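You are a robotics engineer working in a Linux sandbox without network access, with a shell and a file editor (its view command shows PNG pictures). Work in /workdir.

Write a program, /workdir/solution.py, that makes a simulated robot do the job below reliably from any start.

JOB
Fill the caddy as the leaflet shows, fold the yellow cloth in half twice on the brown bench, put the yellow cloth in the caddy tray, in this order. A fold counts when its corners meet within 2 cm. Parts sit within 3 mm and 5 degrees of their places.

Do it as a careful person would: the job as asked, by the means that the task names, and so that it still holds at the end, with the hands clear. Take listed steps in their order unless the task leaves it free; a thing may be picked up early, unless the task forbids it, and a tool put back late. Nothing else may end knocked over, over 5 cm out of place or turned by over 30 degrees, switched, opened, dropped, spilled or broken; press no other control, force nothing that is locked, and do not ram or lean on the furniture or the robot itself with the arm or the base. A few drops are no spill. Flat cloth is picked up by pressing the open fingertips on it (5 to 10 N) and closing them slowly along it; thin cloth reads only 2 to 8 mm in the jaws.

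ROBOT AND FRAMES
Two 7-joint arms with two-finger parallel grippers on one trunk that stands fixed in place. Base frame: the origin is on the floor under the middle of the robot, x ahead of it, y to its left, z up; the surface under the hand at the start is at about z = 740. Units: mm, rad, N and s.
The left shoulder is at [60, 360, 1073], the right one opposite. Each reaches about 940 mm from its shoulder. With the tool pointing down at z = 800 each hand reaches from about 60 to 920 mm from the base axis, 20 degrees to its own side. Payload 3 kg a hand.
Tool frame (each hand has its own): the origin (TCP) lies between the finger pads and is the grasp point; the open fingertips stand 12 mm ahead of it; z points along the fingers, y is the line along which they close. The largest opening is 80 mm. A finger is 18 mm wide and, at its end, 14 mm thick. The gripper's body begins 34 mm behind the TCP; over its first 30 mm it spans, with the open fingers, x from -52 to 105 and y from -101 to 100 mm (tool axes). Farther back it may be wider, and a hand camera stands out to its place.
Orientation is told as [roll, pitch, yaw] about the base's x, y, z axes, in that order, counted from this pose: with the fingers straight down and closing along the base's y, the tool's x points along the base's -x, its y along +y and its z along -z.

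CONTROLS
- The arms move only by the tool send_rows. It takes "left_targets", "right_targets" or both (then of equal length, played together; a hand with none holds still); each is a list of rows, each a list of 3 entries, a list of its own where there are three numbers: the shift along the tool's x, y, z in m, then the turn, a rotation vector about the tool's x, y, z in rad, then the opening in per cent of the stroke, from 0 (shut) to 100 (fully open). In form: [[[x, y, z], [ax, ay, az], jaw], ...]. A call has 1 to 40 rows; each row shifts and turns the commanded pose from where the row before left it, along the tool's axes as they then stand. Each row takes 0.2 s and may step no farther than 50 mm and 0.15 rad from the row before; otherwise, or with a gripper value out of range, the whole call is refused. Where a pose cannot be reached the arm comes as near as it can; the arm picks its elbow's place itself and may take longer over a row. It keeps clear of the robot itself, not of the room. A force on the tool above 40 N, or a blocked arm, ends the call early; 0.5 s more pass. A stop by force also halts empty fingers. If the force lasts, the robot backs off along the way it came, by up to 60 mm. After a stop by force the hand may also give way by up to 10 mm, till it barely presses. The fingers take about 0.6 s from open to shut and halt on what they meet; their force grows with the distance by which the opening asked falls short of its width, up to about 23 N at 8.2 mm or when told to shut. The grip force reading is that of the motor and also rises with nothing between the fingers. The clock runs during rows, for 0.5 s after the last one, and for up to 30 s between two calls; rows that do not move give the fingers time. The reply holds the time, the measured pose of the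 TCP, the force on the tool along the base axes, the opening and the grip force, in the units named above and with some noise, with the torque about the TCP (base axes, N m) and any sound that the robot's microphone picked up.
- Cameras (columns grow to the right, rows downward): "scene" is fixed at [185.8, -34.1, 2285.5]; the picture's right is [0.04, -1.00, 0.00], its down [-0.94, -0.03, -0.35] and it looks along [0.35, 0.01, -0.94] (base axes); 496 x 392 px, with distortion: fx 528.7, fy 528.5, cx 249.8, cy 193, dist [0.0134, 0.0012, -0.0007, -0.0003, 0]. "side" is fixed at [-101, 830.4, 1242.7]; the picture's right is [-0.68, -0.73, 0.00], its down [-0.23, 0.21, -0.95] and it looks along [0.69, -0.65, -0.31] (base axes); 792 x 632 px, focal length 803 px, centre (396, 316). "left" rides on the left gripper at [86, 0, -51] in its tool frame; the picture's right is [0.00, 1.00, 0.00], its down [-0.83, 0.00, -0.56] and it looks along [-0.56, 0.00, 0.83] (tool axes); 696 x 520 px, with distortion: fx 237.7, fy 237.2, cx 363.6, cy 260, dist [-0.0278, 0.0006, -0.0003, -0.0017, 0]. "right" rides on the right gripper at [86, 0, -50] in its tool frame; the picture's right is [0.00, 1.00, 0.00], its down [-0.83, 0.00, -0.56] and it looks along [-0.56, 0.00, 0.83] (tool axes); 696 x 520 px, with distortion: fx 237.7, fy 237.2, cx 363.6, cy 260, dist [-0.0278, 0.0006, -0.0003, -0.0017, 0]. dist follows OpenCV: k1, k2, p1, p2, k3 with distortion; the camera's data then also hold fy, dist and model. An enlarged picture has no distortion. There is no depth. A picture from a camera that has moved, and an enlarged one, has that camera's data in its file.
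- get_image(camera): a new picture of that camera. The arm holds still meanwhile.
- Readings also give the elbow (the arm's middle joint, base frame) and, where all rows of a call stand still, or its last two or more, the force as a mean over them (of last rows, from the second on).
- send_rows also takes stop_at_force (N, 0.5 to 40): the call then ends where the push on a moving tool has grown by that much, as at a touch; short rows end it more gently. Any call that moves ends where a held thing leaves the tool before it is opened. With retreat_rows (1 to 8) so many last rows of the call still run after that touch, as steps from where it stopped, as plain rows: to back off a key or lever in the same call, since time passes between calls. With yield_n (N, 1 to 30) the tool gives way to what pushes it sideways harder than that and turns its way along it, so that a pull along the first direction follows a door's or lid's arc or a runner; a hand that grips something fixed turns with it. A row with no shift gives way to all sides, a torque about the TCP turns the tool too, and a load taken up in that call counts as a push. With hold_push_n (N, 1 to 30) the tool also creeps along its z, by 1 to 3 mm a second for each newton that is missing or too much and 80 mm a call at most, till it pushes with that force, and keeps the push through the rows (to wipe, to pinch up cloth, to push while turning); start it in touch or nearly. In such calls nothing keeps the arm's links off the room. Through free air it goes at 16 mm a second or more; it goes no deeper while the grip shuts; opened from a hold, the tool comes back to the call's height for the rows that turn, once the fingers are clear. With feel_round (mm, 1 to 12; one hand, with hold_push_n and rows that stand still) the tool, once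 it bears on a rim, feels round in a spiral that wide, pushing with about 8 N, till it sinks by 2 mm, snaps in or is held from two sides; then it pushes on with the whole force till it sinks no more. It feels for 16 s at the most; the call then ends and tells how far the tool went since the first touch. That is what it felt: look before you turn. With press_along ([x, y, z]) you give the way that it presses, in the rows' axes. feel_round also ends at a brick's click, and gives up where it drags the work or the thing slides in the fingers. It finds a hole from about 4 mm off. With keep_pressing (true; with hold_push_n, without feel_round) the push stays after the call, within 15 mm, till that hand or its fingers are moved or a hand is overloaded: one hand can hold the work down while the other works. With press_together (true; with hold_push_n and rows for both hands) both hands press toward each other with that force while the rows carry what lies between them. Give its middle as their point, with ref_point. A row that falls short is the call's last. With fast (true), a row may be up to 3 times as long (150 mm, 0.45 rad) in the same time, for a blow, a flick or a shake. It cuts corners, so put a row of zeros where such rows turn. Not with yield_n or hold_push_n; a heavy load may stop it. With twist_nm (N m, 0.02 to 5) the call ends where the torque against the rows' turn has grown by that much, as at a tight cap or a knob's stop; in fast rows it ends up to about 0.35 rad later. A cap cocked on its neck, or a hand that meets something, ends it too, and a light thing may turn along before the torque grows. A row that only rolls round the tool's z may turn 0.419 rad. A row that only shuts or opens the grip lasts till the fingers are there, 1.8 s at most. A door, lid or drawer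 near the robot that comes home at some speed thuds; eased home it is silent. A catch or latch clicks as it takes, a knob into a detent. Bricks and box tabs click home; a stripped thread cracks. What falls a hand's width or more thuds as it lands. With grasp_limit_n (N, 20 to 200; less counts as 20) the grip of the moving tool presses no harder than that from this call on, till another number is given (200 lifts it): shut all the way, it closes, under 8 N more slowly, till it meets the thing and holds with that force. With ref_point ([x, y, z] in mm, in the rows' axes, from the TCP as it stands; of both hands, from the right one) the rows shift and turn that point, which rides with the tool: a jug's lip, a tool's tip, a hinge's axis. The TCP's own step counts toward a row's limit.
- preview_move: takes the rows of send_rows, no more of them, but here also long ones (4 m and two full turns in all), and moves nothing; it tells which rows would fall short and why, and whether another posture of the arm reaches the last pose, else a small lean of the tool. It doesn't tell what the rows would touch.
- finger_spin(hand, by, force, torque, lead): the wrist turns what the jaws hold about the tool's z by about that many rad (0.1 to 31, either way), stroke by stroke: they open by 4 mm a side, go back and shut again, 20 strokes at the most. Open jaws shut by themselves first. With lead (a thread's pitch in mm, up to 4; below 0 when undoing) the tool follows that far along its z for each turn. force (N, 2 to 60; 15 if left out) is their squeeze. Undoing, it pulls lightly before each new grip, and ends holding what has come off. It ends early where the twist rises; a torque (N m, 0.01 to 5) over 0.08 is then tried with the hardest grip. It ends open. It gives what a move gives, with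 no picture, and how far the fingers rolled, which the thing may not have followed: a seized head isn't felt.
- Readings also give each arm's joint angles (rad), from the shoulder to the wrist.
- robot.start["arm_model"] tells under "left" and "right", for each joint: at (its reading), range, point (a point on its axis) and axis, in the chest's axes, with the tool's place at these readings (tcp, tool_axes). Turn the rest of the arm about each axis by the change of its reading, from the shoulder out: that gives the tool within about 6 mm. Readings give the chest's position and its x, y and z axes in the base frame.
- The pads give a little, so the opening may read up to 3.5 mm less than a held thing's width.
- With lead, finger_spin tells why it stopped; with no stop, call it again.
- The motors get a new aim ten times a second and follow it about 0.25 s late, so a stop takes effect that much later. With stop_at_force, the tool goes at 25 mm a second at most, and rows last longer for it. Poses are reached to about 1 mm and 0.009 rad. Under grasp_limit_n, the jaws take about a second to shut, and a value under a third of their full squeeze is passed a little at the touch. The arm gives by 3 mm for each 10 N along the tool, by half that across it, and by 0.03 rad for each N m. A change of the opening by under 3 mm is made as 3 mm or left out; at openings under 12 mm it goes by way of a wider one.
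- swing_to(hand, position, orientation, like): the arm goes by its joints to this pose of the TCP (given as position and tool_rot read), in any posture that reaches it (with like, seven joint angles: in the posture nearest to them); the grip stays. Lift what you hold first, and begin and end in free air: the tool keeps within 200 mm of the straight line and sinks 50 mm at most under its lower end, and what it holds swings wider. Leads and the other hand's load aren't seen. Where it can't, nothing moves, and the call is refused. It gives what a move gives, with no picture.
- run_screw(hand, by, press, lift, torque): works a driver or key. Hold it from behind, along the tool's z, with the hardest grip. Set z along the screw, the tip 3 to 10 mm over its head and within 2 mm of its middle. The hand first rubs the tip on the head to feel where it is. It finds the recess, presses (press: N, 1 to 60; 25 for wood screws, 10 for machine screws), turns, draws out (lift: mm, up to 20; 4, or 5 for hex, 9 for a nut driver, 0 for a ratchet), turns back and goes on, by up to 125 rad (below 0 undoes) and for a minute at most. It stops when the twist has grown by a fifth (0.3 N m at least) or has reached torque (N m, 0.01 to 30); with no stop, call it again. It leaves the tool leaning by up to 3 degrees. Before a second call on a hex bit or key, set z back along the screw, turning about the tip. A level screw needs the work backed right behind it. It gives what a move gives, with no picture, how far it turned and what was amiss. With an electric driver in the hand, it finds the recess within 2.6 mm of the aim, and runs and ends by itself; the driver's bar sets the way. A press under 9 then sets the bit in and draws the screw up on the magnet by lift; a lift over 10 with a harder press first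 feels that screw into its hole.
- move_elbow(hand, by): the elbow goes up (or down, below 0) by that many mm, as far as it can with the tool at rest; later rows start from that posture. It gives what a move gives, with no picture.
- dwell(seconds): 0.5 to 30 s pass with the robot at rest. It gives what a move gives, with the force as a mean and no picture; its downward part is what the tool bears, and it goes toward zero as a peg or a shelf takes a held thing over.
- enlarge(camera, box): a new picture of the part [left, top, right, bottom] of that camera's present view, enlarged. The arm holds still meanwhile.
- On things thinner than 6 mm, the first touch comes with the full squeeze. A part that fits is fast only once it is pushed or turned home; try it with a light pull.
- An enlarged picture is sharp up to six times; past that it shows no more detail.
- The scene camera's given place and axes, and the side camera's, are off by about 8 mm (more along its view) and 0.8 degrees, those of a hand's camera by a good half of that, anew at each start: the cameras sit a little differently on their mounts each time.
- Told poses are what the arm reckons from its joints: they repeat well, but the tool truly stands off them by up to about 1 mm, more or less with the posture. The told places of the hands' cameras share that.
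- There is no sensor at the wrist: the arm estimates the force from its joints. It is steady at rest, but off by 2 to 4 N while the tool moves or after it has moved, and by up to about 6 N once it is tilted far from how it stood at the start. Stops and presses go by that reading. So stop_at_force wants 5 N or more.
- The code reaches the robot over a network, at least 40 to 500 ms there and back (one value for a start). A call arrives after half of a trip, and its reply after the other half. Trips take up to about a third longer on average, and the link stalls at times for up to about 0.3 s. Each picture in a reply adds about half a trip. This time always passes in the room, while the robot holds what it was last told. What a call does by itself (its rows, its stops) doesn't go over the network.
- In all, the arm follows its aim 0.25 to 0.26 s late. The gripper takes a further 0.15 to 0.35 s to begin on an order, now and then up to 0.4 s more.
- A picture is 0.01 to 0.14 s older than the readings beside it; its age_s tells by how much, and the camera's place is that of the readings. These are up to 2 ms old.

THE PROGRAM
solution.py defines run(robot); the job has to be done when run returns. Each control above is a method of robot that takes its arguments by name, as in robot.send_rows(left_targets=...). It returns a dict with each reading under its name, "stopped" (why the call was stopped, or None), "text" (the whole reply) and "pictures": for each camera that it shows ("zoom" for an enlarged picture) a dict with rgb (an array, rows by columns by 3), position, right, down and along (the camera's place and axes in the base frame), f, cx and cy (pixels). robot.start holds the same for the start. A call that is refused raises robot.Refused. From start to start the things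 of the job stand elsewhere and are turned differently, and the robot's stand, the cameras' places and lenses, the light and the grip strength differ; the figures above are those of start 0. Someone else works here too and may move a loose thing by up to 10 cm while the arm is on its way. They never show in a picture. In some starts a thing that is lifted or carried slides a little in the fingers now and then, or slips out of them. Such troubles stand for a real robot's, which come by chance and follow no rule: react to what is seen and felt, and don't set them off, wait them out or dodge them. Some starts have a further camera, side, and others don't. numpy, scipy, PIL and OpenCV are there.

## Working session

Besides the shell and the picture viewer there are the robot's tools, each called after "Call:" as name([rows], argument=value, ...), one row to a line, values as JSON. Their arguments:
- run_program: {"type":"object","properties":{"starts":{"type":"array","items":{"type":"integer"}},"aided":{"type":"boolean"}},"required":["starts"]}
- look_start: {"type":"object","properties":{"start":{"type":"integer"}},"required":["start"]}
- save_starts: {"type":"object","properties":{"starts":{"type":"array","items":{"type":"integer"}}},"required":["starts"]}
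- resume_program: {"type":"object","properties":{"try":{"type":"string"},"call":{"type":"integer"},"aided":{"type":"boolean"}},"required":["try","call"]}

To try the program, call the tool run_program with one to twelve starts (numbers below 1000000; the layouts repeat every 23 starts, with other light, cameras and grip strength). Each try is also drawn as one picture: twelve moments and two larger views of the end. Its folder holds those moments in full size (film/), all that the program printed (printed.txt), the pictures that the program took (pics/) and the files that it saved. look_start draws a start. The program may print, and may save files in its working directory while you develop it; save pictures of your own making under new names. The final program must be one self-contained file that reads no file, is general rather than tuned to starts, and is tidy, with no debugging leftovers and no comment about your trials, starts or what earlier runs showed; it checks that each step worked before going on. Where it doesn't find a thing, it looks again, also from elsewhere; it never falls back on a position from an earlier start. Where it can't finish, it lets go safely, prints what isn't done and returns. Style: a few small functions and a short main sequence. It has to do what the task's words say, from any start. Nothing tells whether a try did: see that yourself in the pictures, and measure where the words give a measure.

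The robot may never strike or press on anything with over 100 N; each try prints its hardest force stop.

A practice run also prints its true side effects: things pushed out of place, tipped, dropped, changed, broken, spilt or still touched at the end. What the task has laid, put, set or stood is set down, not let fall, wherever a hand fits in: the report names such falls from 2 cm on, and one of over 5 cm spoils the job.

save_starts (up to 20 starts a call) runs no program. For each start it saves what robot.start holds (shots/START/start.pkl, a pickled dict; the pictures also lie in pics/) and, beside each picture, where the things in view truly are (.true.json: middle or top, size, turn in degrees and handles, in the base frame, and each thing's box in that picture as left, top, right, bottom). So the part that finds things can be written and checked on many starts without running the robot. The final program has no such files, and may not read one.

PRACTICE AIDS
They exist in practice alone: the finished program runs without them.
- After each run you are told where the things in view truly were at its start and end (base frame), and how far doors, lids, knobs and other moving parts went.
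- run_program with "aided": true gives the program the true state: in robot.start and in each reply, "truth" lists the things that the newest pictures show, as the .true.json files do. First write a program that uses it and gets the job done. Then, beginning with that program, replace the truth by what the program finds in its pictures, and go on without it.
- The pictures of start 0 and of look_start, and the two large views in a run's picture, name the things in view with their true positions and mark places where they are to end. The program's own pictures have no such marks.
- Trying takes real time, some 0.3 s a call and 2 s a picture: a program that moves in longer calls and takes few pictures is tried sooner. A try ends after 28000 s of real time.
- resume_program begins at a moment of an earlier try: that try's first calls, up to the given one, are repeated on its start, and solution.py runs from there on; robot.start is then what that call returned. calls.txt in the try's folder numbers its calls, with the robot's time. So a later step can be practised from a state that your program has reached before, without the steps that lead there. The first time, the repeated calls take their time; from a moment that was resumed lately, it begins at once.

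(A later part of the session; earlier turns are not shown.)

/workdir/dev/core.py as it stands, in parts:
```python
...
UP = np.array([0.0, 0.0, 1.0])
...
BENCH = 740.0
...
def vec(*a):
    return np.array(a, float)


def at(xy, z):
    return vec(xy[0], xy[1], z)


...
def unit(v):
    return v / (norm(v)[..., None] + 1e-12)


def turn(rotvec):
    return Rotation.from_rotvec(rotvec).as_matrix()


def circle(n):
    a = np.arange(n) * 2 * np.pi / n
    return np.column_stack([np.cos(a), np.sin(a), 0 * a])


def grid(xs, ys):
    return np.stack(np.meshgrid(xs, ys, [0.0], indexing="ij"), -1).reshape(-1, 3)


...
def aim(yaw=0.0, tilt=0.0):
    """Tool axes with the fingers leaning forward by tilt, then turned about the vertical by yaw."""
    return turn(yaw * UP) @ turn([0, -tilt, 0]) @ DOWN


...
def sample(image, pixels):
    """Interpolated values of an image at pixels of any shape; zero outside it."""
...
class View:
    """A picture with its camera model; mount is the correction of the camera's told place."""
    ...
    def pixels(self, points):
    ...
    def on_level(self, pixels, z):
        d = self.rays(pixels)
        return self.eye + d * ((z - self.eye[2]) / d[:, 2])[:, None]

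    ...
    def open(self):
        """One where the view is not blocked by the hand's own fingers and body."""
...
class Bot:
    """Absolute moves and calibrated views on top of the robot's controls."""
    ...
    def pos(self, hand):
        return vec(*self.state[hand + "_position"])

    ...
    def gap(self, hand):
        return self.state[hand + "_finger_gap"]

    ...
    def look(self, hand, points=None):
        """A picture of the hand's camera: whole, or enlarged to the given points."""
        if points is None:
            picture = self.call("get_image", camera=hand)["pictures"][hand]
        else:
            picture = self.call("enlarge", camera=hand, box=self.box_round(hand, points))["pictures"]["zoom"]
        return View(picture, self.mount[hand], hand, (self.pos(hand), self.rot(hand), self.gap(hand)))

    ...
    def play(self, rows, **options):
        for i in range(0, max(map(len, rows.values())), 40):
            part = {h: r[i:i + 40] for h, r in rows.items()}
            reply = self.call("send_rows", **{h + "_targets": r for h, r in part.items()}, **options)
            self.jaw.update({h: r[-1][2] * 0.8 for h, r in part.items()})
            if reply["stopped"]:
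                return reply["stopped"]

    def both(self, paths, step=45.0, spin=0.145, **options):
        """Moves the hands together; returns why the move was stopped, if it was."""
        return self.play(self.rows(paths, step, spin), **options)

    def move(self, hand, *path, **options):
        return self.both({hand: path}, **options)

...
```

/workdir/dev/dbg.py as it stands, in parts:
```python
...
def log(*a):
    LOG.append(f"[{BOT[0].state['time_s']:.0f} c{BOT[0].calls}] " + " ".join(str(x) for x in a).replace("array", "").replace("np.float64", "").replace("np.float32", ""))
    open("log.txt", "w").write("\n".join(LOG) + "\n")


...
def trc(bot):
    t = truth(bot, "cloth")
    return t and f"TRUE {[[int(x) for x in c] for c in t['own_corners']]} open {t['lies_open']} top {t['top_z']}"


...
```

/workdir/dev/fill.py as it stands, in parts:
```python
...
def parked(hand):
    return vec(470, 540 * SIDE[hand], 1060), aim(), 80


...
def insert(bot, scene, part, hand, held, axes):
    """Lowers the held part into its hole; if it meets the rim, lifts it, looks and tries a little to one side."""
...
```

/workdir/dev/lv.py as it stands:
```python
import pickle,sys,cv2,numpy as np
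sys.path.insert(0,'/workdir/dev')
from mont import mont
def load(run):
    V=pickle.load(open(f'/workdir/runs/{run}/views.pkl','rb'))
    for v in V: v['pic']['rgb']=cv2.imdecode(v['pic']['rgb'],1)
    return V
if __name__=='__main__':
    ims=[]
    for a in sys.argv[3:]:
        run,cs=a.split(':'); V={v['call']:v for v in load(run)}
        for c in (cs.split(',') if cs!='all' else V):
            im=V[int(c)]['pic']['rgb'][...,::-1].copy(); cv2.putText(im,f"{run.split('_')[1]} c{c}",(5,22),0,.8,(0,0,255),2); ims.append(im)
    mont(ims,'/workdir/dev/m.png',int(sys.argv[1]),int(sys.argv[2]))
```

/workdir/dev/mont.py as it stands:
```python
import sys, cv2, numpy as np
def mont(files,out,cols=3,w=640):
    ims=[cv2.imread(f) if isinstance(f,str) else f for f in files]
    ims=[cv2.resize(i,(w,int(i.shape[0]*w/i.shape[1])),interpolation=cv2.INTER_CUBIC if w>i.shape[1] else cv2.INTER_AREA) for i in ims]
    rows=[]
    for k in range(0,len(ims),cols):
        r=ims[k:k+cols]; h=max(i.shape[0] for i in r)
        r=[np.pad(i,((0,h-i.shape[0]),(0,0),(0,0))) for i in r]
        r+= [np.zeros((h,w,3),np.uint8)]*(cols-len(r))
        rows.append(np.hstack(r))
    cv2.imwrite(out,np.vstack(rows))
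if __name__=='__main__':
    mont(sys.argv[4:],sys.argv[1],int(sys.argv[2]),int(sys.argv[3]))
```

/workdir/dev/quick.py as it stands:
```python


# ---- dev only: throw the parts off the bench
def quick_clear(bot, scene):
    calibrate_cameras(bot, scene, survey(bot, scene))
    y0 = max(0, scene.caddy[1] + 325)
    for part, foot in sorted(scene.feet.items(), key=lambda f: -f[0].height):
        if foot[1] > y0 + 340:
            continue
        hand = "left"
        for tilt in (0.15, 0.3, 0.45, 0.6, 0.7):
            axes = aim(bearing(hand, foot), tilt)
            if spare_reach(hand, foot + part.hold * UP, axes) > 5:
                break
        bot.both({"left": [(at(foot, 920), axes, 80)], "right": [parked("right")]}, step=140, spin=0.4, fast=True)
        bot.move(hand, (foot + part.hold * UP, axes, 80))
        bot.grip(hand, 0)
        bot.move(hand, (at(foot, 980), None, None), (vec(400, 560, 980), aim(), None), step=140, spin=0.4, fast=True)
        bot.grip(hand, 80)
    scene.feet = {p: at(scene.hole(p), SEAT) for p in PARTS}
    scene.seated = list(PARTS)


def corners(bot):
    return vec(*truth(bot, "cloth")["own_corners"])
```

```bash
cd /workdir; for s in 0 3 1; do echo "== $s"; grep -vE "mount|survey|TOP start" runs/009_start$s/log.txt | sed 's/; the commanded pose is now the measured one//; s/(the readings are from after the stop)//; s/the force on the tool passed its limit//' | cut -c1-190 | head -22; done
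```

```text
== 0
[49 c29] STOPPED stopped in row 4 (left hand): the held thing left the tool
[84 c42] HANG 3 6.8 3.0 [ 659.1  109.9 1207.7] TRUE [[681, 154, 914], [715, 66, 836], [657, 141, 1012], [667, 114, 1164]] open 0.12 top 1221.0
[93 c46] side 0 -3.2298185011285674 [635.  65. 915.] [0.49 0.87 0.  ] TRUE [[635, 65, 915], [599, 154, 835], [669, 73, 1014], [649, 107, 1163]] open 0.13 top 1220.0
[97 c50] at [638.75  72.6  916.48] TRUE [[642, 66, 915], [589, 166, 838], [672, 74, 1014], [649, 107, 1163]] open 0.13 top 1220.0
[99 c52] closed 1.9 TRUE [[638, 72, 914], [590, 159, 837], [673, 70, 1015], [649, 107, 1163]] open 0.12 top 1220.0
[105 c55] two 3.0 1.9 [1.6 0.7 0.2] [ 1.1 -0.5 -0.3] [ 779.5  147.3 1089.8] [ 779.8 -109.2 1089.4] TRUE [[780, -112, 1089], [743, -66, 791], [820, 186, 890], [795, 125, 1054]] open 0.19 top 
[116 c58] TOP flat TRUE [[522, -101, 741], [780, -70, 741], [676, 223, 742], [582, 135, 754]] open 0.6 top 778.0
[137 c65] HANG 2 3.5 1.9 [ 657.1  110.3 1205.6] TRUE [[673, 75, 789], [623, 125, 905], [656, 127, 1178], [653, 168, 934]] open 0.12 top 1198.0
[147 c69] side 3 -3.8 [633.  49. 937.] [0.41 0.91 0.  ] TRUE [[650, 147, 790], [682, 68, 903], [642, 102, 1177], [633, 49, 937]] open 0.11 top 1199.0
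[151 c73] at [635.12  56.92 938.48] TRUE [[652, 148, 790], [682, 68, 903], [642, 102, 1177], [632, 50, 937]] open 0.12 top 1199.0
[154 c75] closed 1.9 TRUE [[651, 147, 790], [683, 75, 902], [642, 102, 1176], [635, 60, 935]] open 0.11 top 1199.0
[160 c78] two 1.9 1.6 [0.3 0.2 1.9] [-0.8 -0.2 -1. ] [ 779.6  146.3 1089.8] [ 780.5 -107.9 1090.7] TRUE [[774, -103, 773], [739, 167, 788], [786, 131, 1055], [782, -107, 1086]] open 0.1 top 
[172 c81] TOP flat TRUE [[789, -106, 741], [773, 198, 741], [548, 128, 750], [531, -107, 741]] open 0.78 top 771.0
[189 c88] HANG 1 2.7 2.7 [ 660.6  107.1 1206.2] TRUE [[655, 129, 940], [676, 108, 1194], [656, 118, 952], [646, 63, 802]] open 0.16 top 1212.0
[200 c92] side 0 -2.869566473548189 [648.  77. 924.] [0.35 0.94 0.  ] TRUE [[648, 77, 924], [648, 103, 1193], [657, 106, 955], [719, 137, 800]] open 0.18 top 1212.0
[204 c96] at [648.67  81.11 925.48] TRUE [[659, 95, 927], [648, 103, 1193], [659, 113, 955], [718, 130, 799]] open 0.16 top 1211.0
[208 c98] closed 0.0 TRUE [[640, 102, 928], [648, 103, 1193], [653, 114, 955], [723, 135, 800]] open 0.17 top 1211.0
[210 c99] STOPPED stopped in row 9 (left hand):  at 46 N  (hand on the other arm)
[236 c106] HANG 3 6.5 2.7 [ 658.3  108.9 1206.3] TRUE [[581, 112, 1029], [653, 41, 976], [731, 116, 1041], [637, 105, 1114]] open 0.16 top 1215.0
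[241 c110] side 0 1.1558695218746657 [ 624.   43. 1025.] [0.48 0.88 0.  ] TRUE [[624, 43, 1025], [720, 79, 974], [703, 176, 1035], [658, 92, 1114]] open 0.16 top 1213.0
[246 c114] at [ 627.64   49.66 1026.48] TRUE [[623, 43, 1025], [719, 80, 973], [702, 175, 1035], [658, 92, 1114]] open 0.16 top 1213.0
[248 c116] closed 0.0 TRUE [[622, 45, 1029], [718, 80, 972], [702, 176, 1035], [658, 91, 1114]] open 0.16 top 1213.0
== 3
[95 c52] HANG 3 4.5 1.8 [ 660.    88.2 1207.7] TRUE [[643, 103, 913], [692, 90, 824], [691, 59, 973], [673, 115, 1133]] open 0.14 top 1199.0
[101 c56] side 2 -1.1021246733719003 [636.  53. 975.] [0.54 0.84 0.  ] TRUE [[678, 103, 914], [684, 61, 823], [636, 53, 975], [690, 92, 1131]] open 0.14 top 1199.0
[105 c60] at [641.13  59.37 976.48] TRUE [[674, 108, 914], [690, 72, 824], [651, 74, 974], [689, 93, 1131]] open 0.13 top 1199.0
[107 c62] closed 0.0 TRUE [[672, 111, 914], [694, 71, 824], [647, 85, 979], [687, 93, 1130]] open 0.13 top 1199.0
[110 c63] STOPPED stopped in row 8 (left hand):  at 46 N  (hand on the other arm)
[138 c70] HANG 0 6.2 4.5 [ 658.2   88.9 1206.4] TRUE [[672, 91, 1193], [672, 89, 1182], [685, 60, 1019], [661, 88, 1197]] open 0.14 top 1237.0
[144 c74] side 1 -1.8735521222547113 [ 652.   76. 1183.] [0.5  0.87 0.  ] TRUE [[655, 74, 1193], [652, 76, 1183], [626, 67, 1016], [657, 89, 1197]] open 0.14 top 1237.0
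[149 c78] at [ 655.77   82.59 1184.48] TRUE [[661, 83, 1189], [658, 85, 1180], [631, 72, 1013], [663, 98, 1194]] open 0.14 top 1232.0
[151 c80] closed 17.9 TRUE [[663, 83, 1191], [659, 85, 1184], [621, 78, 1015], [665, 97, 1195]] open 0.14 top 1233.0
[156 c83] two 4.3 3.2 [  0.5 -15.9  -0.7] [-0.7 15.7 -1. ] [ 769.1  114.2 1093. ] [ 779.4 -122.2 1091.9] TRUE [[769, 103, 1093], [782, -112, 1080], [732, -89, 957], [766, 121, 1100]] open 0.
[171 c86] TOP flat TRUE [[612, 69, 741], [552, -128, 741], [566, -70, 742], [520, 120, 741]] open 0.33 top 791.0
[186 c93] HANG 3 2.7 2.6 [ 661.8   90.5 1206.7] TRUE [[702, 128, 941], [685, 63, 805], [626, 64, 926], [662, 97, 1181]] open 0.16 top 1207.0
[194 c97] side 0 -2.8271003566531245 [615.  26. 949.] [0.58 0.82 0.  ] TRUE [[615, 26, 949], [644, 94, 803], [686, 149, 928], [661, 84, 1180]] open 0.16 top 1206.0
[197 c101] at [620.37  30.21 951.48] TRUE [[614, 26, 949], [643, 99, 803], [694, 138, 926], [661, 84, 1180]] open 0.16 top 1206.0
[199 c103] closed 0.0 TRUE [[617, 24, 950], [644, 95, 803], [691, 142, 927], [661, 84, 1179]] open 0.16 top 1206.0
[227 c111] HANG 2 6.5 3.2 [ 659.9   88.7 1206.5] TRUE [[590, 56, 1085], [654, 139, 1016], [669, 59, 1003], [663, 107, 1185]] open 0.16 top 1231.0
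[236 c115] side 1 -3.8 [644.  43. 996.] [0.32 0.95 0.  ] TRUE [[731, 72, 1082], [644, 43, 996], [649, 143, 994], [652, 88, 1184]] open 0.15 top 1232.0
[240 c119] at [647.45  51.19 998.48] TRUE [[734, 73, 1083], [645, 51, 996], [649, 145, 993], [652, 88, 1184]] open 0.15 top 1232.0
[241 c121] closed 1.8 TRUE [[733, 74, 1083], [644, 44, 996], [649, 142, 994], [651, 87, 1184]] open 0.14 top 1232.0
[248 c124] two 3.4 1.7 [ 0.  -4.6  0.8] [ 0.1  5.1 -0.5] [ 779.4  126.1 1090.3] [ 780.7 -126.4 1090.6] TRUE [[841, 63, 1000], [779, -132, 1096], [764, 33, 876], [787, 113, 1076]] open 0.15 t
[258 c127] TOP flat TRUE [[672, 68, 759], [501, -26, 709], [725, -1, 742], [563, 120, 755]] open 0.35 top 803.0
[280 c134] HANG 1 3.0 1.8 [ 660.8   92.2 1205.2] TRUE [[599, 98, 1070], [667, 54, 1080], [662, 66, 876], [699, 81, 853]] open 0.14 top 1208.0
== 1
[86 c47] HANG 3 5.3 2.8 [ 659.1  259.3 1205.4] TRUE [[587, 275, 925], [662, 298, 832], [707, 214, 1003], [659, 285, 1205]] open 0.15 top 1211.0
[92 c51] side 0 1.3139311441905535 [627. 194. 925.] [0.45 0.89 0.  ] TRUE [[627, 194, 925], [627, 269, 831], [704, 266, 1004], [634, 265, 1206]] open 0.15 top 1211.0
[95 c55] at [630.44 201.77 925.48] TRUE [[627, 195, 924], [629, 266, 830], [709, 271, 1003], [634, 264, 1205]] open 0.15 top 1211.0
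[96 c57] closed 2.0 TRUE [[626, 195, 924], [628, 268, 831], [707, 269, 1003], [634, 264, 1205]] open 0.15 top 1211.0
[104 c60] two 2.8 2.0 [ 0.4 -3.4  0.7] [ 1.4  3.  -0.9] [ 780.3  296.9 1090.6] [ 778.9   40.  1089.5] TRUE [[777, 34, 1095], [785, 109, 797], [784, 185, 906], [813, 296, 1077]] open 0.14 top
[114 c63] TOP flat TRUE [[509, 47, 741], [816, 108, 741], [737, 214, 742], [583, 337, 760]] open 0.66 top 785.0
[137 c70] HANG 1 3.9 2.5 [ 660.7  259.5 1204.7] TRUE [[660, 256, 957], [680, 258, 1194], [681, 212, 918], [602, 260, 814]] open 0.16 top 1212.0
[142 c74] side 2 -0.7547549286668201 [637. 206. 919.] [0.4  0.92 0.  ] TRUE [[650, 241, 959], [674, 246, 1195], [637, 206, 919], [646, 338, 817]] open 0.18 top 1213.0
[146 c78] at [637.02 210.96 921.48] TRUE [[651, 241, 958], [674, 246, 1194], [638, 206, 919], [640, 336, 817]] open 0.18 top 1212.0
[148 c80] closed 0.0 TRUE [[649, 240, 958], [674, 246, 1194], [635, 205, 920], [645, 337, 817]] open 0.19 top 1212.0
[151 c81] STOPPED stopped in row 9 (right hand):  at 49 N  (hand on the other arm)
[169 c87] STOPPED stopped in row 5 (left hand): the held thing left the tool
[169 c88] HANG 3 7.3 0.0 [648.9 309.1 790.3] TRUE [[655, 185, 741], [716, 137, 743], [722, 188, 749], [635, 354, 742]] open 0.25 top 794.0
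[186 c95] HANG 3 2.8 2.5 [ 661.5  259.3 1206.1] TRUE [[626, 303, 1016], [668, 202, 934], [696, 210, 988], [708, 280, 1128]] open 0.14 top 1222.0
[191 c99] side 2 -1.270508952164917 [632. 205. 988.] [0.46 0.89 0.  ] TRUE [[693, 305, 1015], [616, 229, 933], [632, 205, 988], [698, 227, 1124]] open 0.14 top 1220.0
[194 c103] at [632.5  214.74 989.48] TRUE [[694, 305, 1014], [613, 234, 932], [630, 206, 988], [698, 227, 1124]] open 0.14 top 1220.0
[196 c105] closed 1.7 TRUE [[693, 303, 1014], [616, 232, 932], [631, 207, 987], [698, 227, 1124]] open 0.15 top 1220.0
[199 c108] two 2.5 1.7 [-0.1 -3.2  0. ] [1.2 5.5 0.3] [ 772.2  293.9 1096.4] [ 762.7   48.9 1081.5] TRUE [[791, 302, 888], [767, 214, 823], [767, 52, 1067], [818, 242, 1033]] open 0.14 top 1
[205 c111] TOP flat TRUE [[835, 331, 741], [814, 188, 745], [813, 17, 741], [882, 179, 741]] open 0.36 top 803.0
[226 c118] HANG 0 3.6 2.5 [ 660.3  259.  1206.8] TRUE [[670, 265, 1179], [628, 300, 943], [682, 232, 835], [653, 301, 985]] open 0.11 top 1223.0
[235 c122] side 1 1.1667001510708546 [598. 220. 940.] [0.85 0.53 0.  ] TRUE [[655, 268, 1176], [598, 220, 940], [668, 281, 830], [601, 241, 980]] open 0.1 top 1221.0
[238 c126] at [616.43 246.04 941.48] TRUE [[657, 266, 1175], [609, 242, 940], [682, 272, 830], [619, 259, 979]] open 0.09 top 1221.0
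```

```bash
cd /workdir && grep -h STOPPED runs/009_start*/log.txt | sed 's/; the commanded pose is now the measured one//; s/(the readings are from after the stop)//; s/the force on the tool passed its limit//' | cut -c1-150; grep -h "closed" runs/009_start*/log.txt | awk '{printf "%s ", $4}'; echo; grep -h "HANG" runs/009_start*/log.txt | awk '{printf "%s/%s ", $5,$6}'; python3 - <<'EOF'
import sys; sys.path.insert(0,'dev')
from lv import *
ims=[]
for s,cs in ((0,(42,46,48,50,52,54,55,58)),(0,(69,73,75,77,78,81)),(3,(97,101,103)),(1,(55,57,63))):
    for v in load(f'009_start{s}'):
      if v['call'] in cs:
        im=v['pic']['rgb'][::-1,::-1,::-1].copy(); cv2.putText(im,f"{s} c{v['call']}",(5,30),0,1.2,(0,0,255),3); ims.append(im)
mont(ims,'dev/m.png',5,400)
EOF
```

```text
[49 c29] STOPPED stopped in row 4 (left hand): the held thing left the tool
[210 c99] STOPPED stopped in row 9 (left hand):  at 46 N  (hand on the other arm)
[251 c117] STOPPED stopped in row 8 (left hand):  at 46 N  (hand on the other arm)
[253 c118] STOPPED stopped in row 6 (left hand):  at 56 N  (hand on the other arm)
[256 c120] STOPPED stopped in row 4 (right hand):  at 122 N  (hand on the other arm)
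[151 c81] STOPPED stopped in row 9 (right hand):  at 49 N  (hand on the other arm)
[169 c87] STOPPED stopped in row 5 (left hand): the held thing left the tool
[112 c58] STOPPED stopped in row 8 (left hand):  at 46 N  (hand on the other arm)
[201 c95] STOPPED stopped in row 4 (right hand):  at 44 N  (hand on the other arm)
[208 c97] STOPPED stopped in row 17 (left hand):  at 41 N  (hand on the other arm)
[272 c121] STOPPED stopped in row 17 (right hand):  at 40 N 
[275 c124] STOPPED stopped in row 6 (right hand):  at 45 N 
[109 c59] STOPPED stopped in row 3 (left hand): the held thing left the tool
[142 c78] STOPPED stopped in row 9 (left hand):  at 49 N  (hand on the other arm)
[178 c96] STOPPED stopped in row 5 (left hand): the held thing left the tool
[110 c63] STOPPED stopped in row 8 (left hand):  at 46 N  (hand on the other arm)
[294 c145] STOPPED stopped in row 6 (left hand): the held thing left the tool
[343 c168] STOPPED stopped in row 10 (left hand):  at 59 N  (hand on the other arm)
[121 c59] STOPPED stopped in row 4 (left hand): the held thing left the tool
[136 c66] STOPPED stopped in row 3 (left hand): the held thing left the tool
1.9 1.9 0.0 0.0 1.6 2.0 0.0 1.7 0.0 1.4 0.0 0.0 0.0 1.9 1.3 1.7 0.0 2.0 2.6 0.0 0.0 17.9 0.0 1.8 2.0 0.0 1.9 1.9 1.8 2.9 
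6.8/3.0 3.5/1.9 2.7/2.7 6.5/2.7 0.0/0.0 7.6/4.1 5.3/2.8 3.9/2.5 7.3/0.0 2.8/2.5 3.6/2.5 2.5/2.2 3.5/1.6 4.8/2.6 6.0/2.0 0.0/0.0 2.8/2.8 6.6/2.2 6.8/6.5 0.0/0.0 2.5/2.3 3.5/3.2 4.2/2.0 2.5/2.5 4.5/1.8 6.2/4.5 2.7/2.6 6.5/3.2 3.0/1.8 4.2/2.5 2.1/2.0 6.3/0.0 0.0/0.0 4.8/2.1 3.5/3.4 3.1/3.0 
```

View /workdir/dev/m.png

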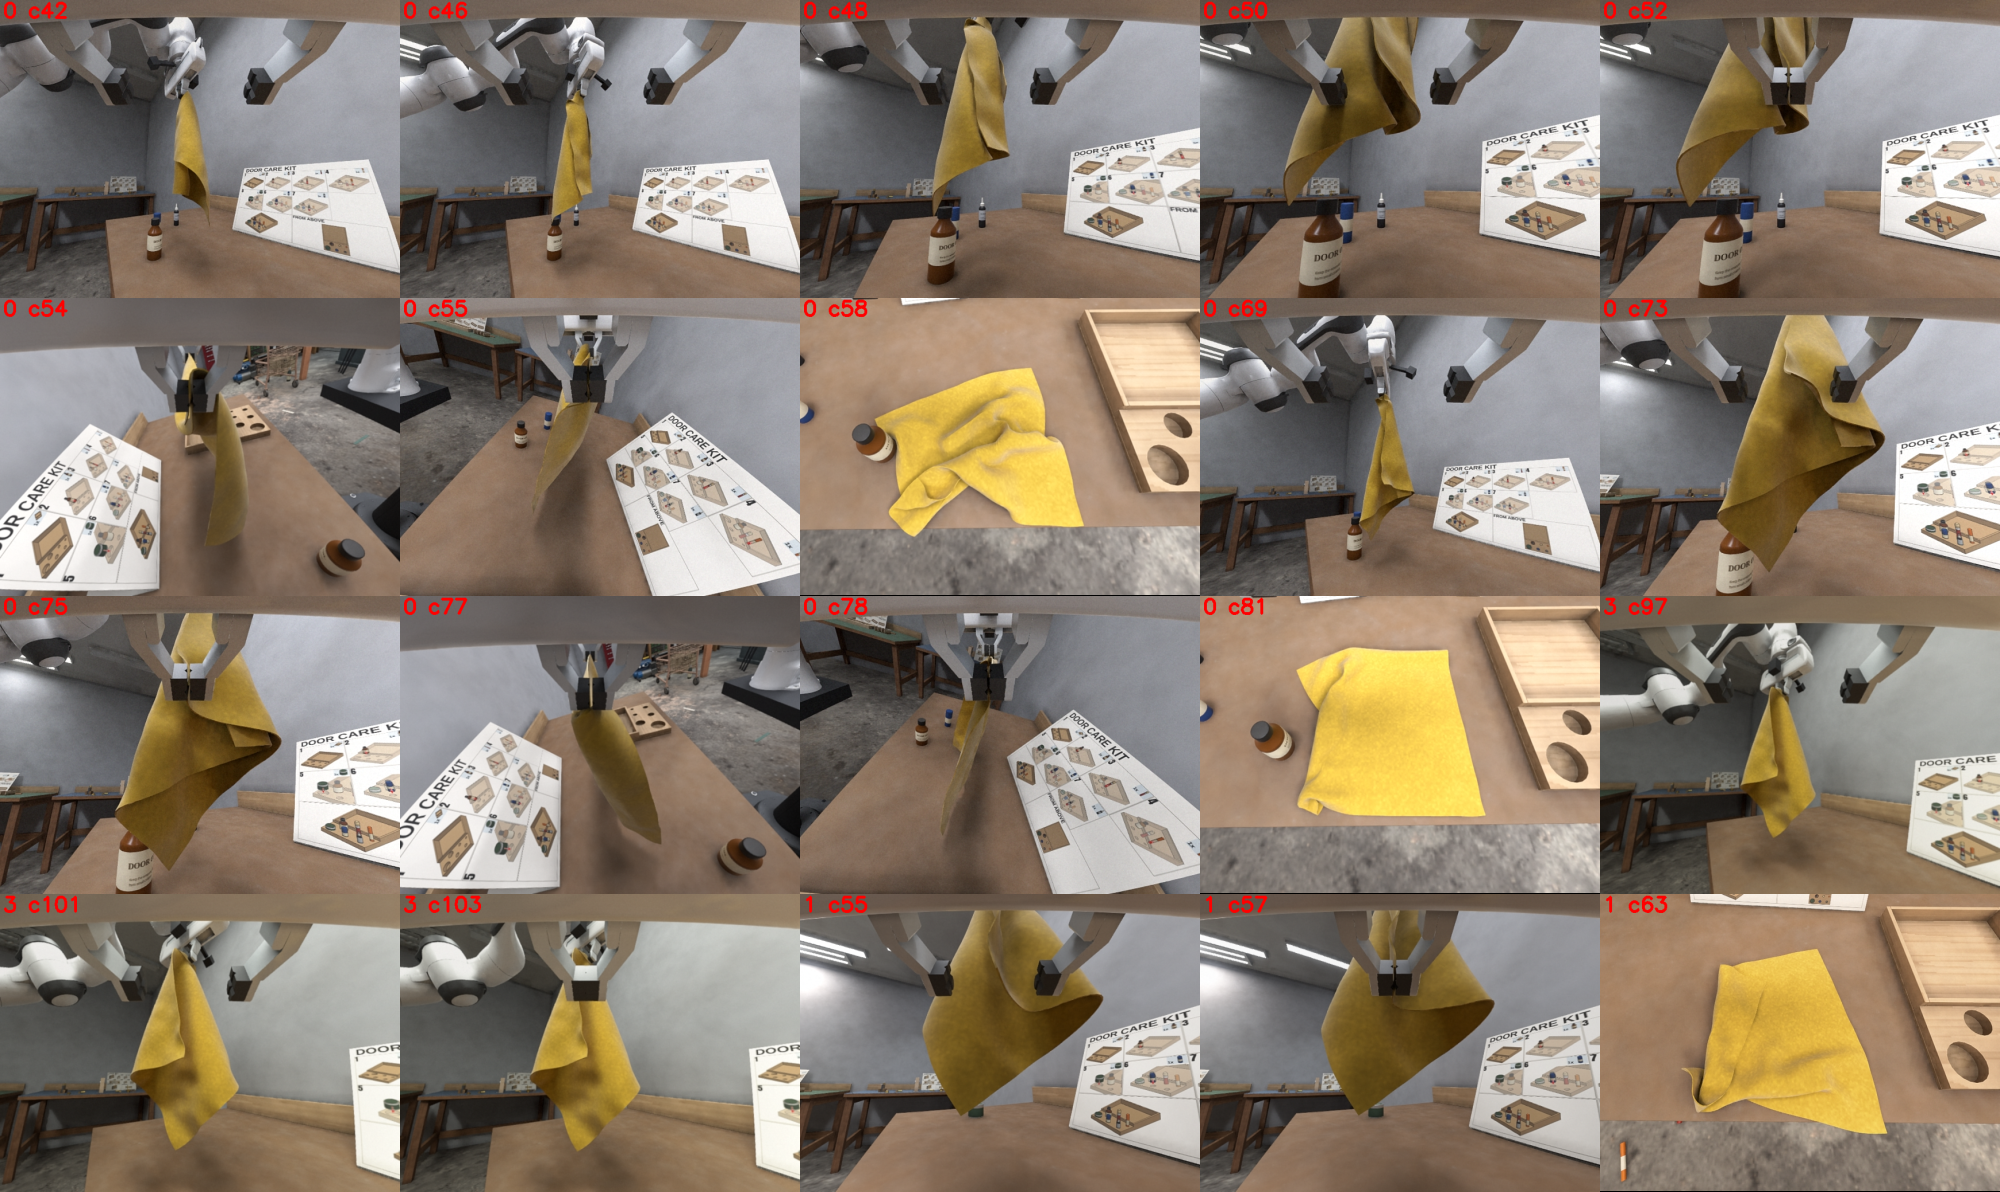

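```bash
cd /workdir
python3 - <<'EOF'
import pickle,numpy as np
np.set_printoptions(suppress=True,precision=3,linewidth=200)
s=pickle.load(open('shots/0/start.pkl','rb'))
m=s['arm_model']
for h in m:
    print(h, {k:v for k,v in m[h].items() if k!='joints'} if isinstance(m[h],dict) else m[h])
    if isinstance(m[h],dict) and 'joints' in m[h]:
        for j in m[h]['joints']: print(j)
EOF
```

```text
left {'at': [-0.81577, -0.40073, -0.00803, 2.4487, -0.00227, 1.09327, -0.81943], 'range': [[-2.86234, 2.86234], [-1.72788, 1.72788], [-2.86234, 2.86234], [0.10472, 3.03687], [-2.86234, 2.86234], [-0.57596, 3.12414], [-3.64774, 2.07694]], 'point': [[60.0, 360.0, 0.0], [60.0, 360.0, 0.0], [-24.5, 270.2, 291.0], [27.1, 326.0, 323.1], [285.0, 603.7, 220.1], [285.0, 603.7, 220.1], [345.0, 668.1, 113.1]], 'axis': [[0.0, 0.0, -1.0], [-0.7283, 0.6853, 0.0], [0.2673, 0.2841, -0.9208], [-0.7333, 0.68, -0.0031], [-0.605, -0.6504, 0.4593], [-0.7325, 0.6807, -0.001], [-0.001, 0.0005, 1.0]], 'slides': [False, False, False, False, False, False, False], 'tcp': [345.1, 668.1, 13.1], 'tool_axes': [[-1.0, -0.0027, -0.001], [-0.0027, 1.0, -0.0005], [0.001, -0.0005, -1.0]]}
right {'at': [0.29199, 0.12985, 0.07487, 2.10399, -0.01204, 0.90932, 0.37158], 'range': [[-2.86234, 2.86234], [-1.72788, 1.72788], [-2.86234, 2.86234], [0.10472, 3.03687], [-2.86234, 2.86234], [-0.57596, 3.12414], [-3.64774, 2.07694]], 'point': [[60.0, -360.0, 0.0], [60.0, -360.0, 0.0], [99.2, -348.2, 313.3], [175.5, -318.8, 302.7], [505.0, -190.7, 131.5], [505.0, -190.7, 131.5], [586.8, -158.6, 24.4]], 'axis': [[0.0, 0.0, 1.0], [-0.2879, 0.9576, 0.0], [0.1239, 0.0373, 0.9916], [-0.3582, 0.9336, 0.0097], [0.734, 0.2879, -0.6151], [-0.365, 0.931, 0.0002], [-0.0012, -0.0002, -1.0]], 'slides': [False, False, False, False, False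, False, False], 'tcp': [586.6, -158.6, -75.6], 'tool_axes': [[-1.0, -0.0021, 0.0012], [-0.0021, 1.0, -0.0002], [-0.0012, -0.0002, -1.0]]}
```

View /workdir/runs/009_start1/film.png

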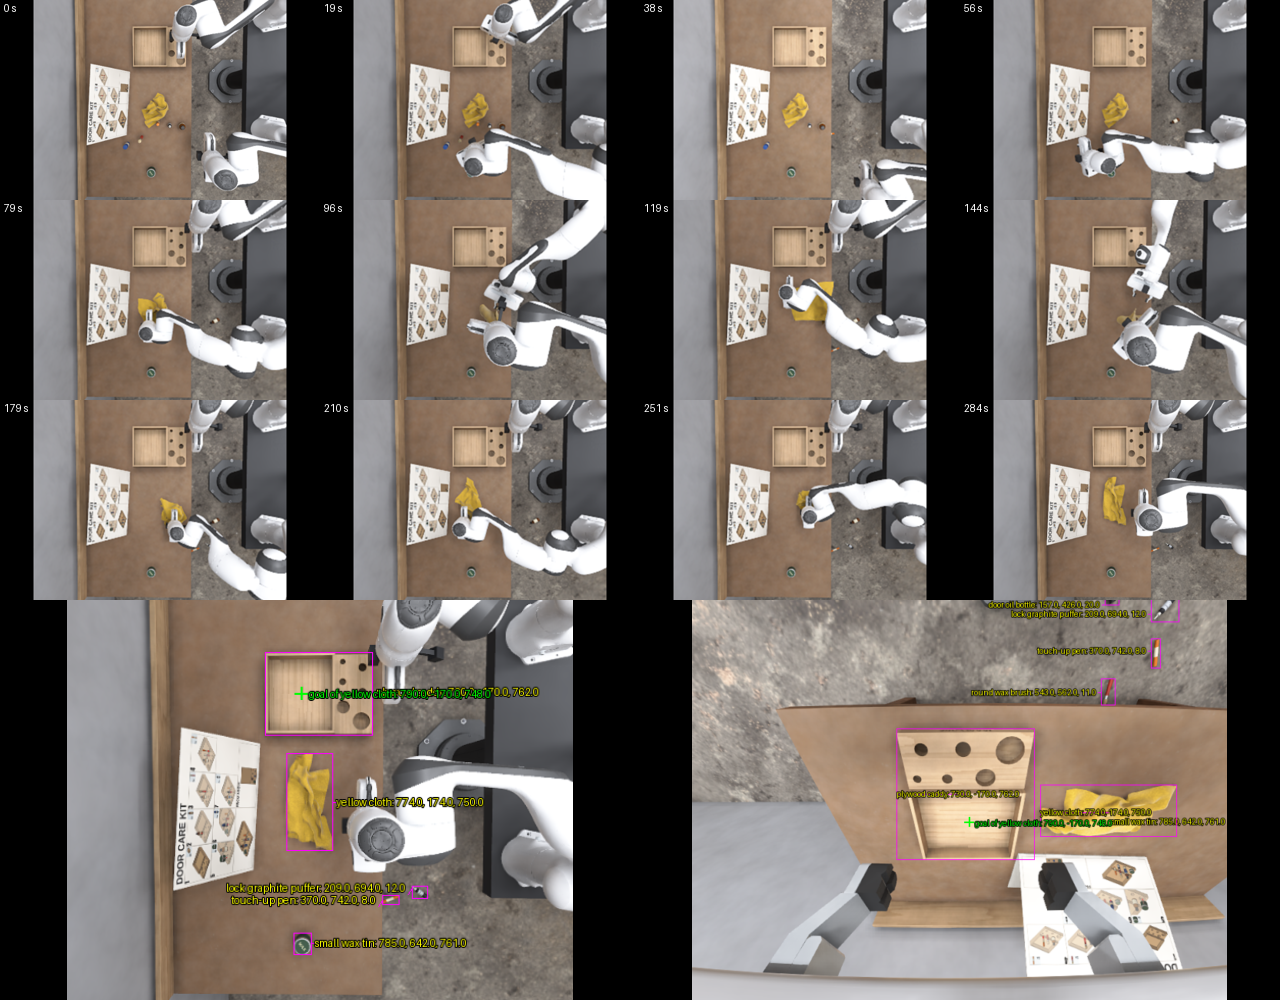

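```bash
cd /workdir && cat > dev/tops.py <<'EOF'
import sys,glob,os; sys.path.insert(0,'/workdir/dev')
from lv import *
for f in ('core','items','fill'): exec(open(f'/workdir/dev/{f}.py').read())
np.set_printoptions(suppress=True,precision=1,linewidth=200)
def mkview(v): return View(v['pic'],v['mount'],v['hand'],v['tool'])
def cloth_truth(v):
    t=[x for x in v['truth'] or [] if 'cloth' in x['name']]
    return t[0] if t else None
def tops(pattern):
    out=[]; last=None
    for r in sorted(glob.glob(f'/workdir/runs/{pattern}')):
        for v in load(os.path.basename(r)):
            t=cloth_truth(v)
            if v['hand']=='left' and abs(v['tool'][0][2]-1080)<5 and v['tool'][2]>70 and t and t['own_corners']!=last:
                out.append((os.path.basename(r),v)); last=t['own_corners']
    return out
EOF
cat > dev/t3.py <<'EOF'
from tops import *
ims=[]
for r,v in tops('00[89]_*'):
    view=mkview(v); t=cloth_truth(v); y0=t['centre'][1]; x0=t['centre'][0]
    g=grid(np.arange(x0+200,x0-200,-1.),np.arange(y0+200,y0-200,-1.)).reshape(400,400,3)+741*UP
    im=sample(view.rgb,view.pixels(g))[...,::-1].copy()
    for k,c in enumerate(t['own_corners']):
        q=view.on_level(view.pixels(np.array([c])),741)[0]
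        cv2.circle(im,(int(y0+200-q[1]),int(x0+200-q[0])),7,(0,0,255) if c[2]<746 else (255,0,0),1)
    cv2.putText(im,f"{r[2:3]}/{r[9:]} c{v['call']} {t['lies_open']}",(5,20),0,.6,(0,0,255),2); ims.append(im)
print(len(ims)); mont(ims,'/workdir/dev/m.png',8,250)
EOF
cd dev && python3 t3.py
```

```text
50
```

View /workdir/dev/m.png

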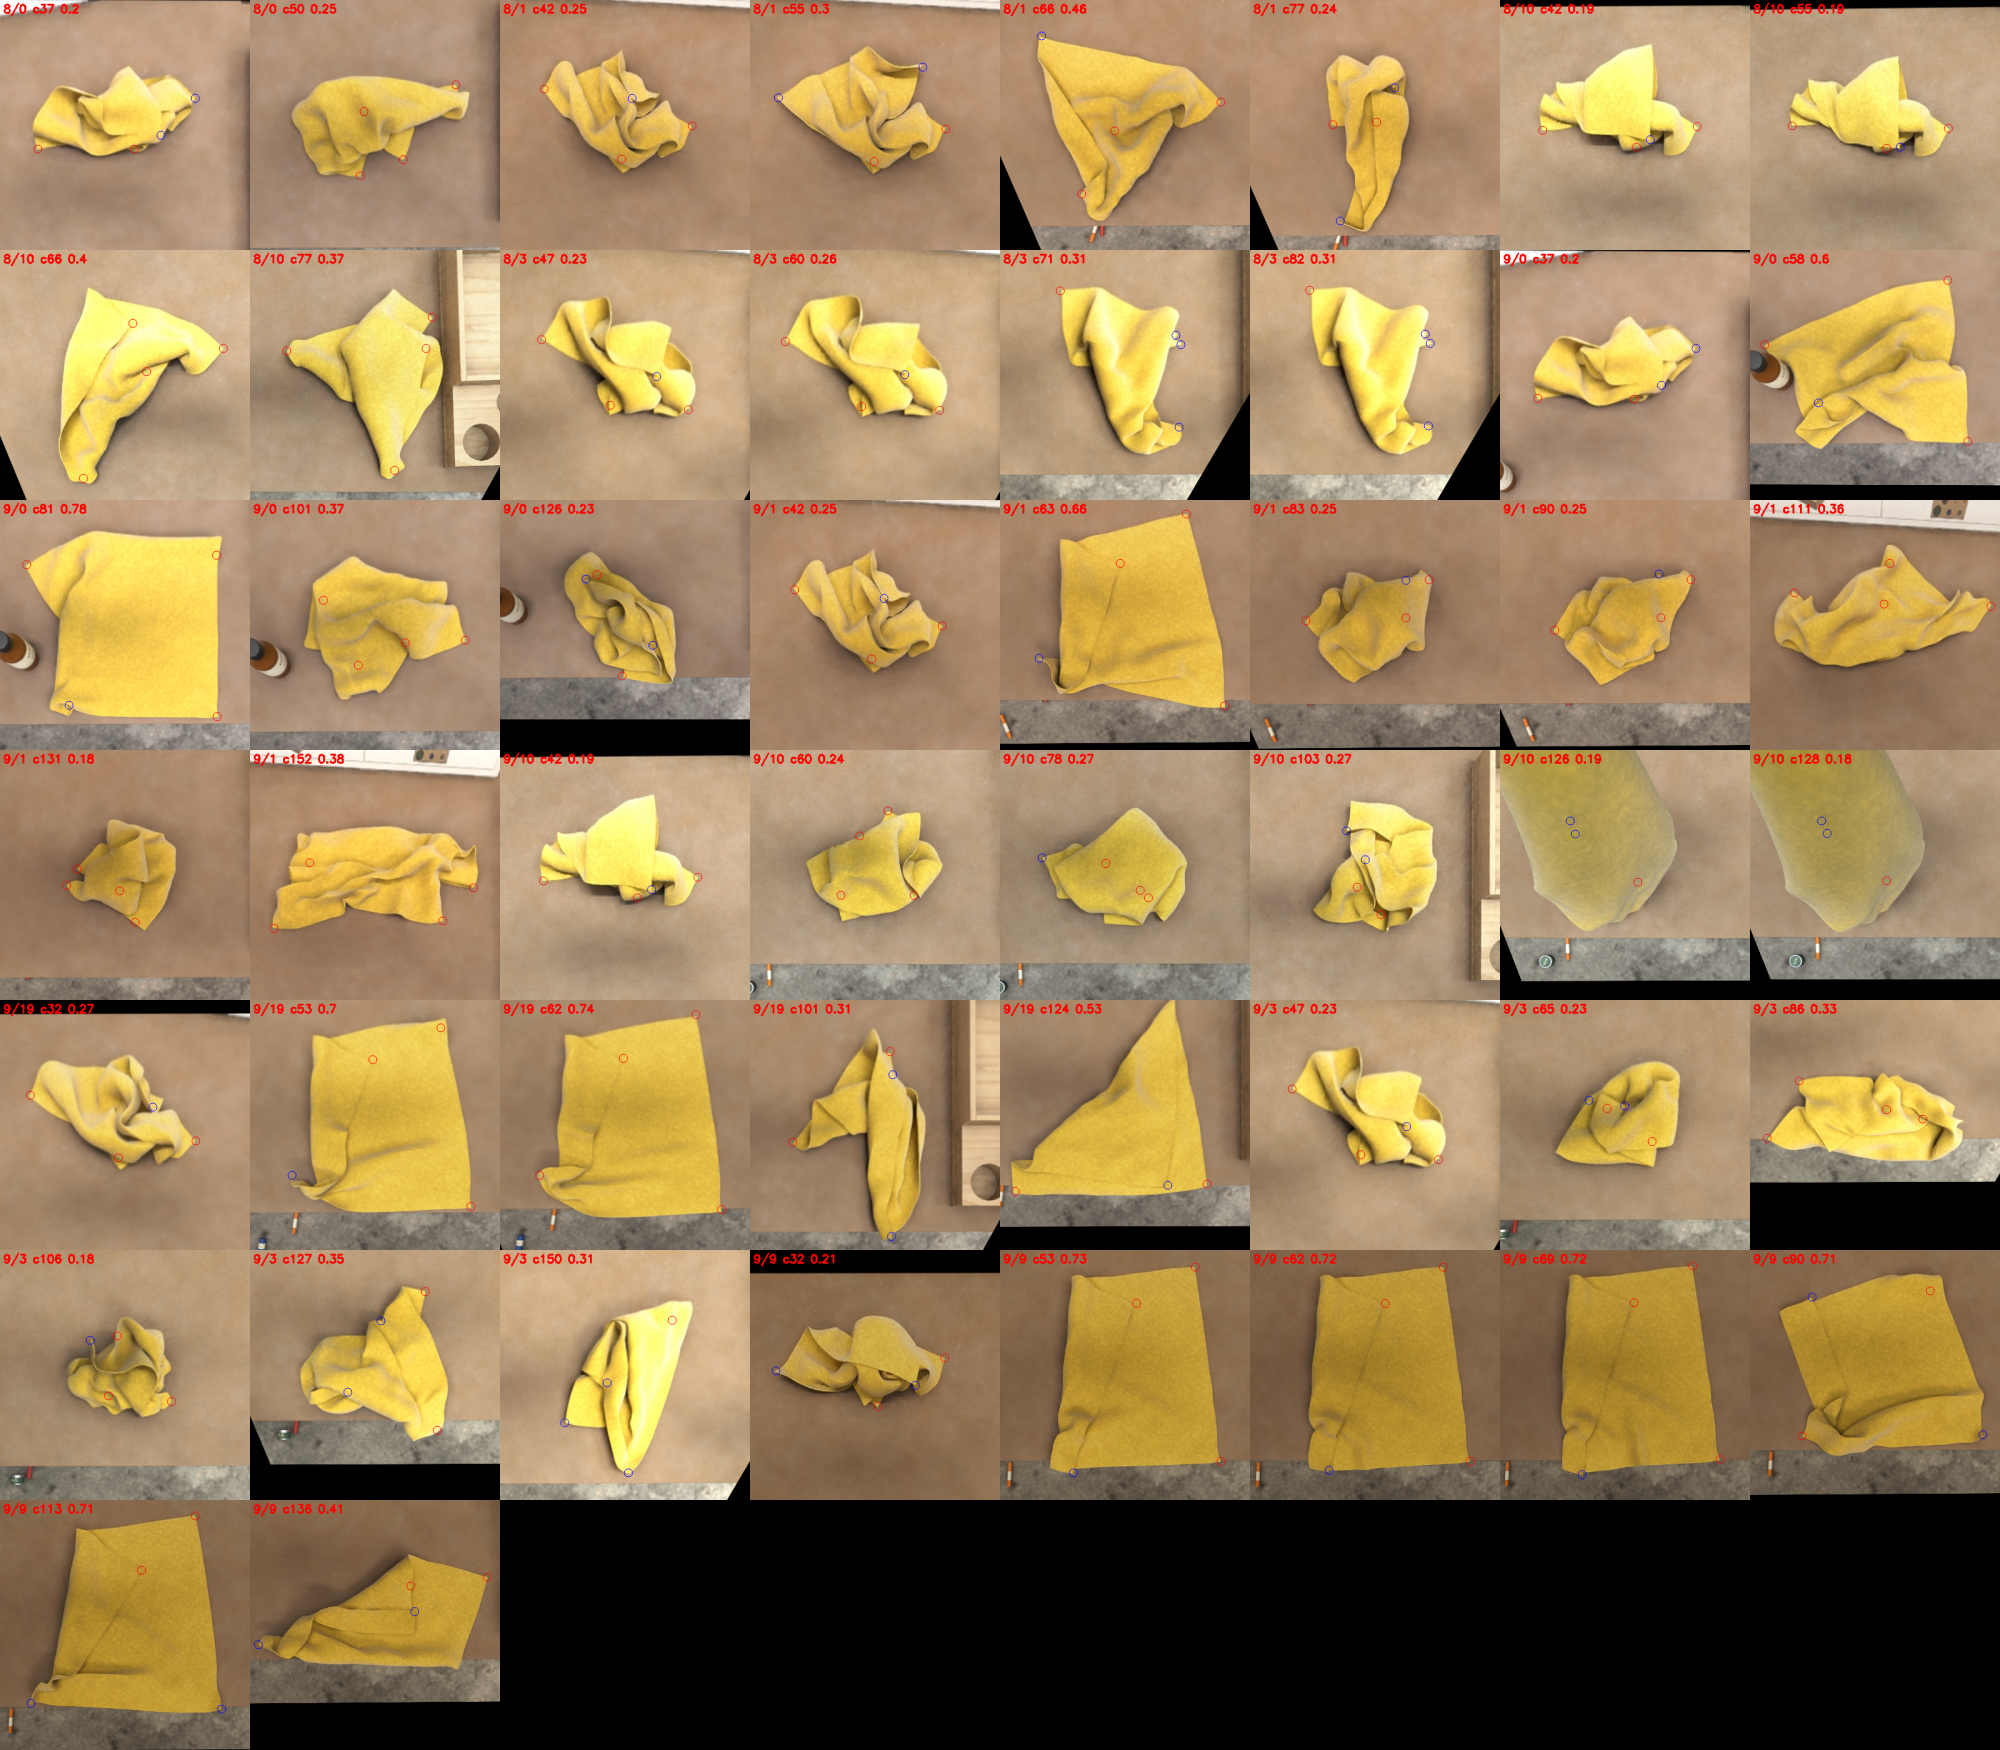

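```bash
cd /workdir && grep -h "c53\] TOP" runs/009_start9/log.txt; cat > dev/c3.py <<'EOF'


def trial(bot, hand, name, p, close, w, push=7, steps=3, roll=0.0, tilt=0.0, k=None):
    yaw = np.arctan(-close[0] / close[1])
    axes = turn(roll * np.cross(UP, close)) @ aim(yaw, tilt)
    bot.move(hand, (at(bot.pos(hand), max(bot.pos(hand)[2], 790)), None, None), (at(p, 790), axes, w), (at(p, BENCH + 21), axes, w))
    bot.move(hand, (at(p, BENCH - 3) - 12 * axes[:, 2], axes, None), step=3, stop_at_force=5)
    box = lambda: at(p, 755) + 42 * circle(8)
    c = corners(bot)
    z = bot.pos(hand)[2]
    bot.play({hand: [[[0, 0, 0], [0, 0, 0], o / 0.8] for o in np.linspace(w, 0, steps + 1)]}, hold_push_n=push, press_along=(axes.T @ -UP).tolist())
    g, low = bot.gap(hand), bot.pos(hand)
    bot.look(hand, box())
    bot.move(hand, (low + 22 * UP, None, None), (None, None, None), step=11)
    bot.look(hand, box())
    log("TRIAL", name, "w", w, "F", push, "n", steps, "roll", roll, "z", z, low[2], "gap", g, bot.gap(hand), k is not None and (corners(bot)[k] - c[k]).round())
    bot.move(hand, (low + 1.5 * UP, None, None), (None, None, w + 8), (None, None, None), (None, None, None), (low + 35 * UP, None, None), step=11)
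    bot.look(hand, box())
    if k is not None:
        log("   back", (corners(bot)[k] - c[k]).round())


def run(robot):
    bot = Bot(robot)
    bot.look("left")
    c = corners(bot)
    log(trc(bot))
    right = np.argsort(c[:, 1])[:2]
    near, far = sorted(right, key=lambda k: c[k, 0])
    u = unit(at(c[far] - c[near], 0))
    v = np.cross(UP, u)
    o = c[near]
    bot.both({"left": [parked("left")], "right": [(vec(600, o[1], 900), aim(), 80)]})
    h = "right"
    trial(bot, h, "inner", o + 150 * u + 110 * v, v, 16)
    trial(bot, h, "inner", o + 200 * u + 110 * v, v, 24)
    trial(bot, h, "inner", o + 100 * u + 110 * v, v, 34, steps=1)
    trial(bot, h, "hem on", o + 240 * u + 20 * v, v, 24, tilt=0.2)
    trial(bot, h, "hem off roll", o + 180 * u + 12 * v, v, 28, roll=0.08)
    trial(bot, h, "hem off roll", o + 120 * u + 12 * v, v, 28, roll=-0.08)
    trial(bot, h, "edge", o + 70 * v + 9 * u + 60 * v, v, 26)
    trial(bot, h, "across", c[far] + 24 * unit(v - u), unit(u + v), 26, tilt=0.3, k=far)
    trial(bot, h, "edge corner", o + 9 * u + 20 * v, v, 26, k=near)
EOF
cat dev/core.py dev/items.py dev/fill.py dev/quick.py dev/c3.py dev/dbg.py > solution.py; python3 -c "import ast;ast.parse(open('solution.py').read())"
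```

```text
[105 c53] TOP flat TRUE [[518, -128, 741], [829, -87, 741], [770, 7, 742], [500, 107, 746]] open 0.73 top 771.0
```

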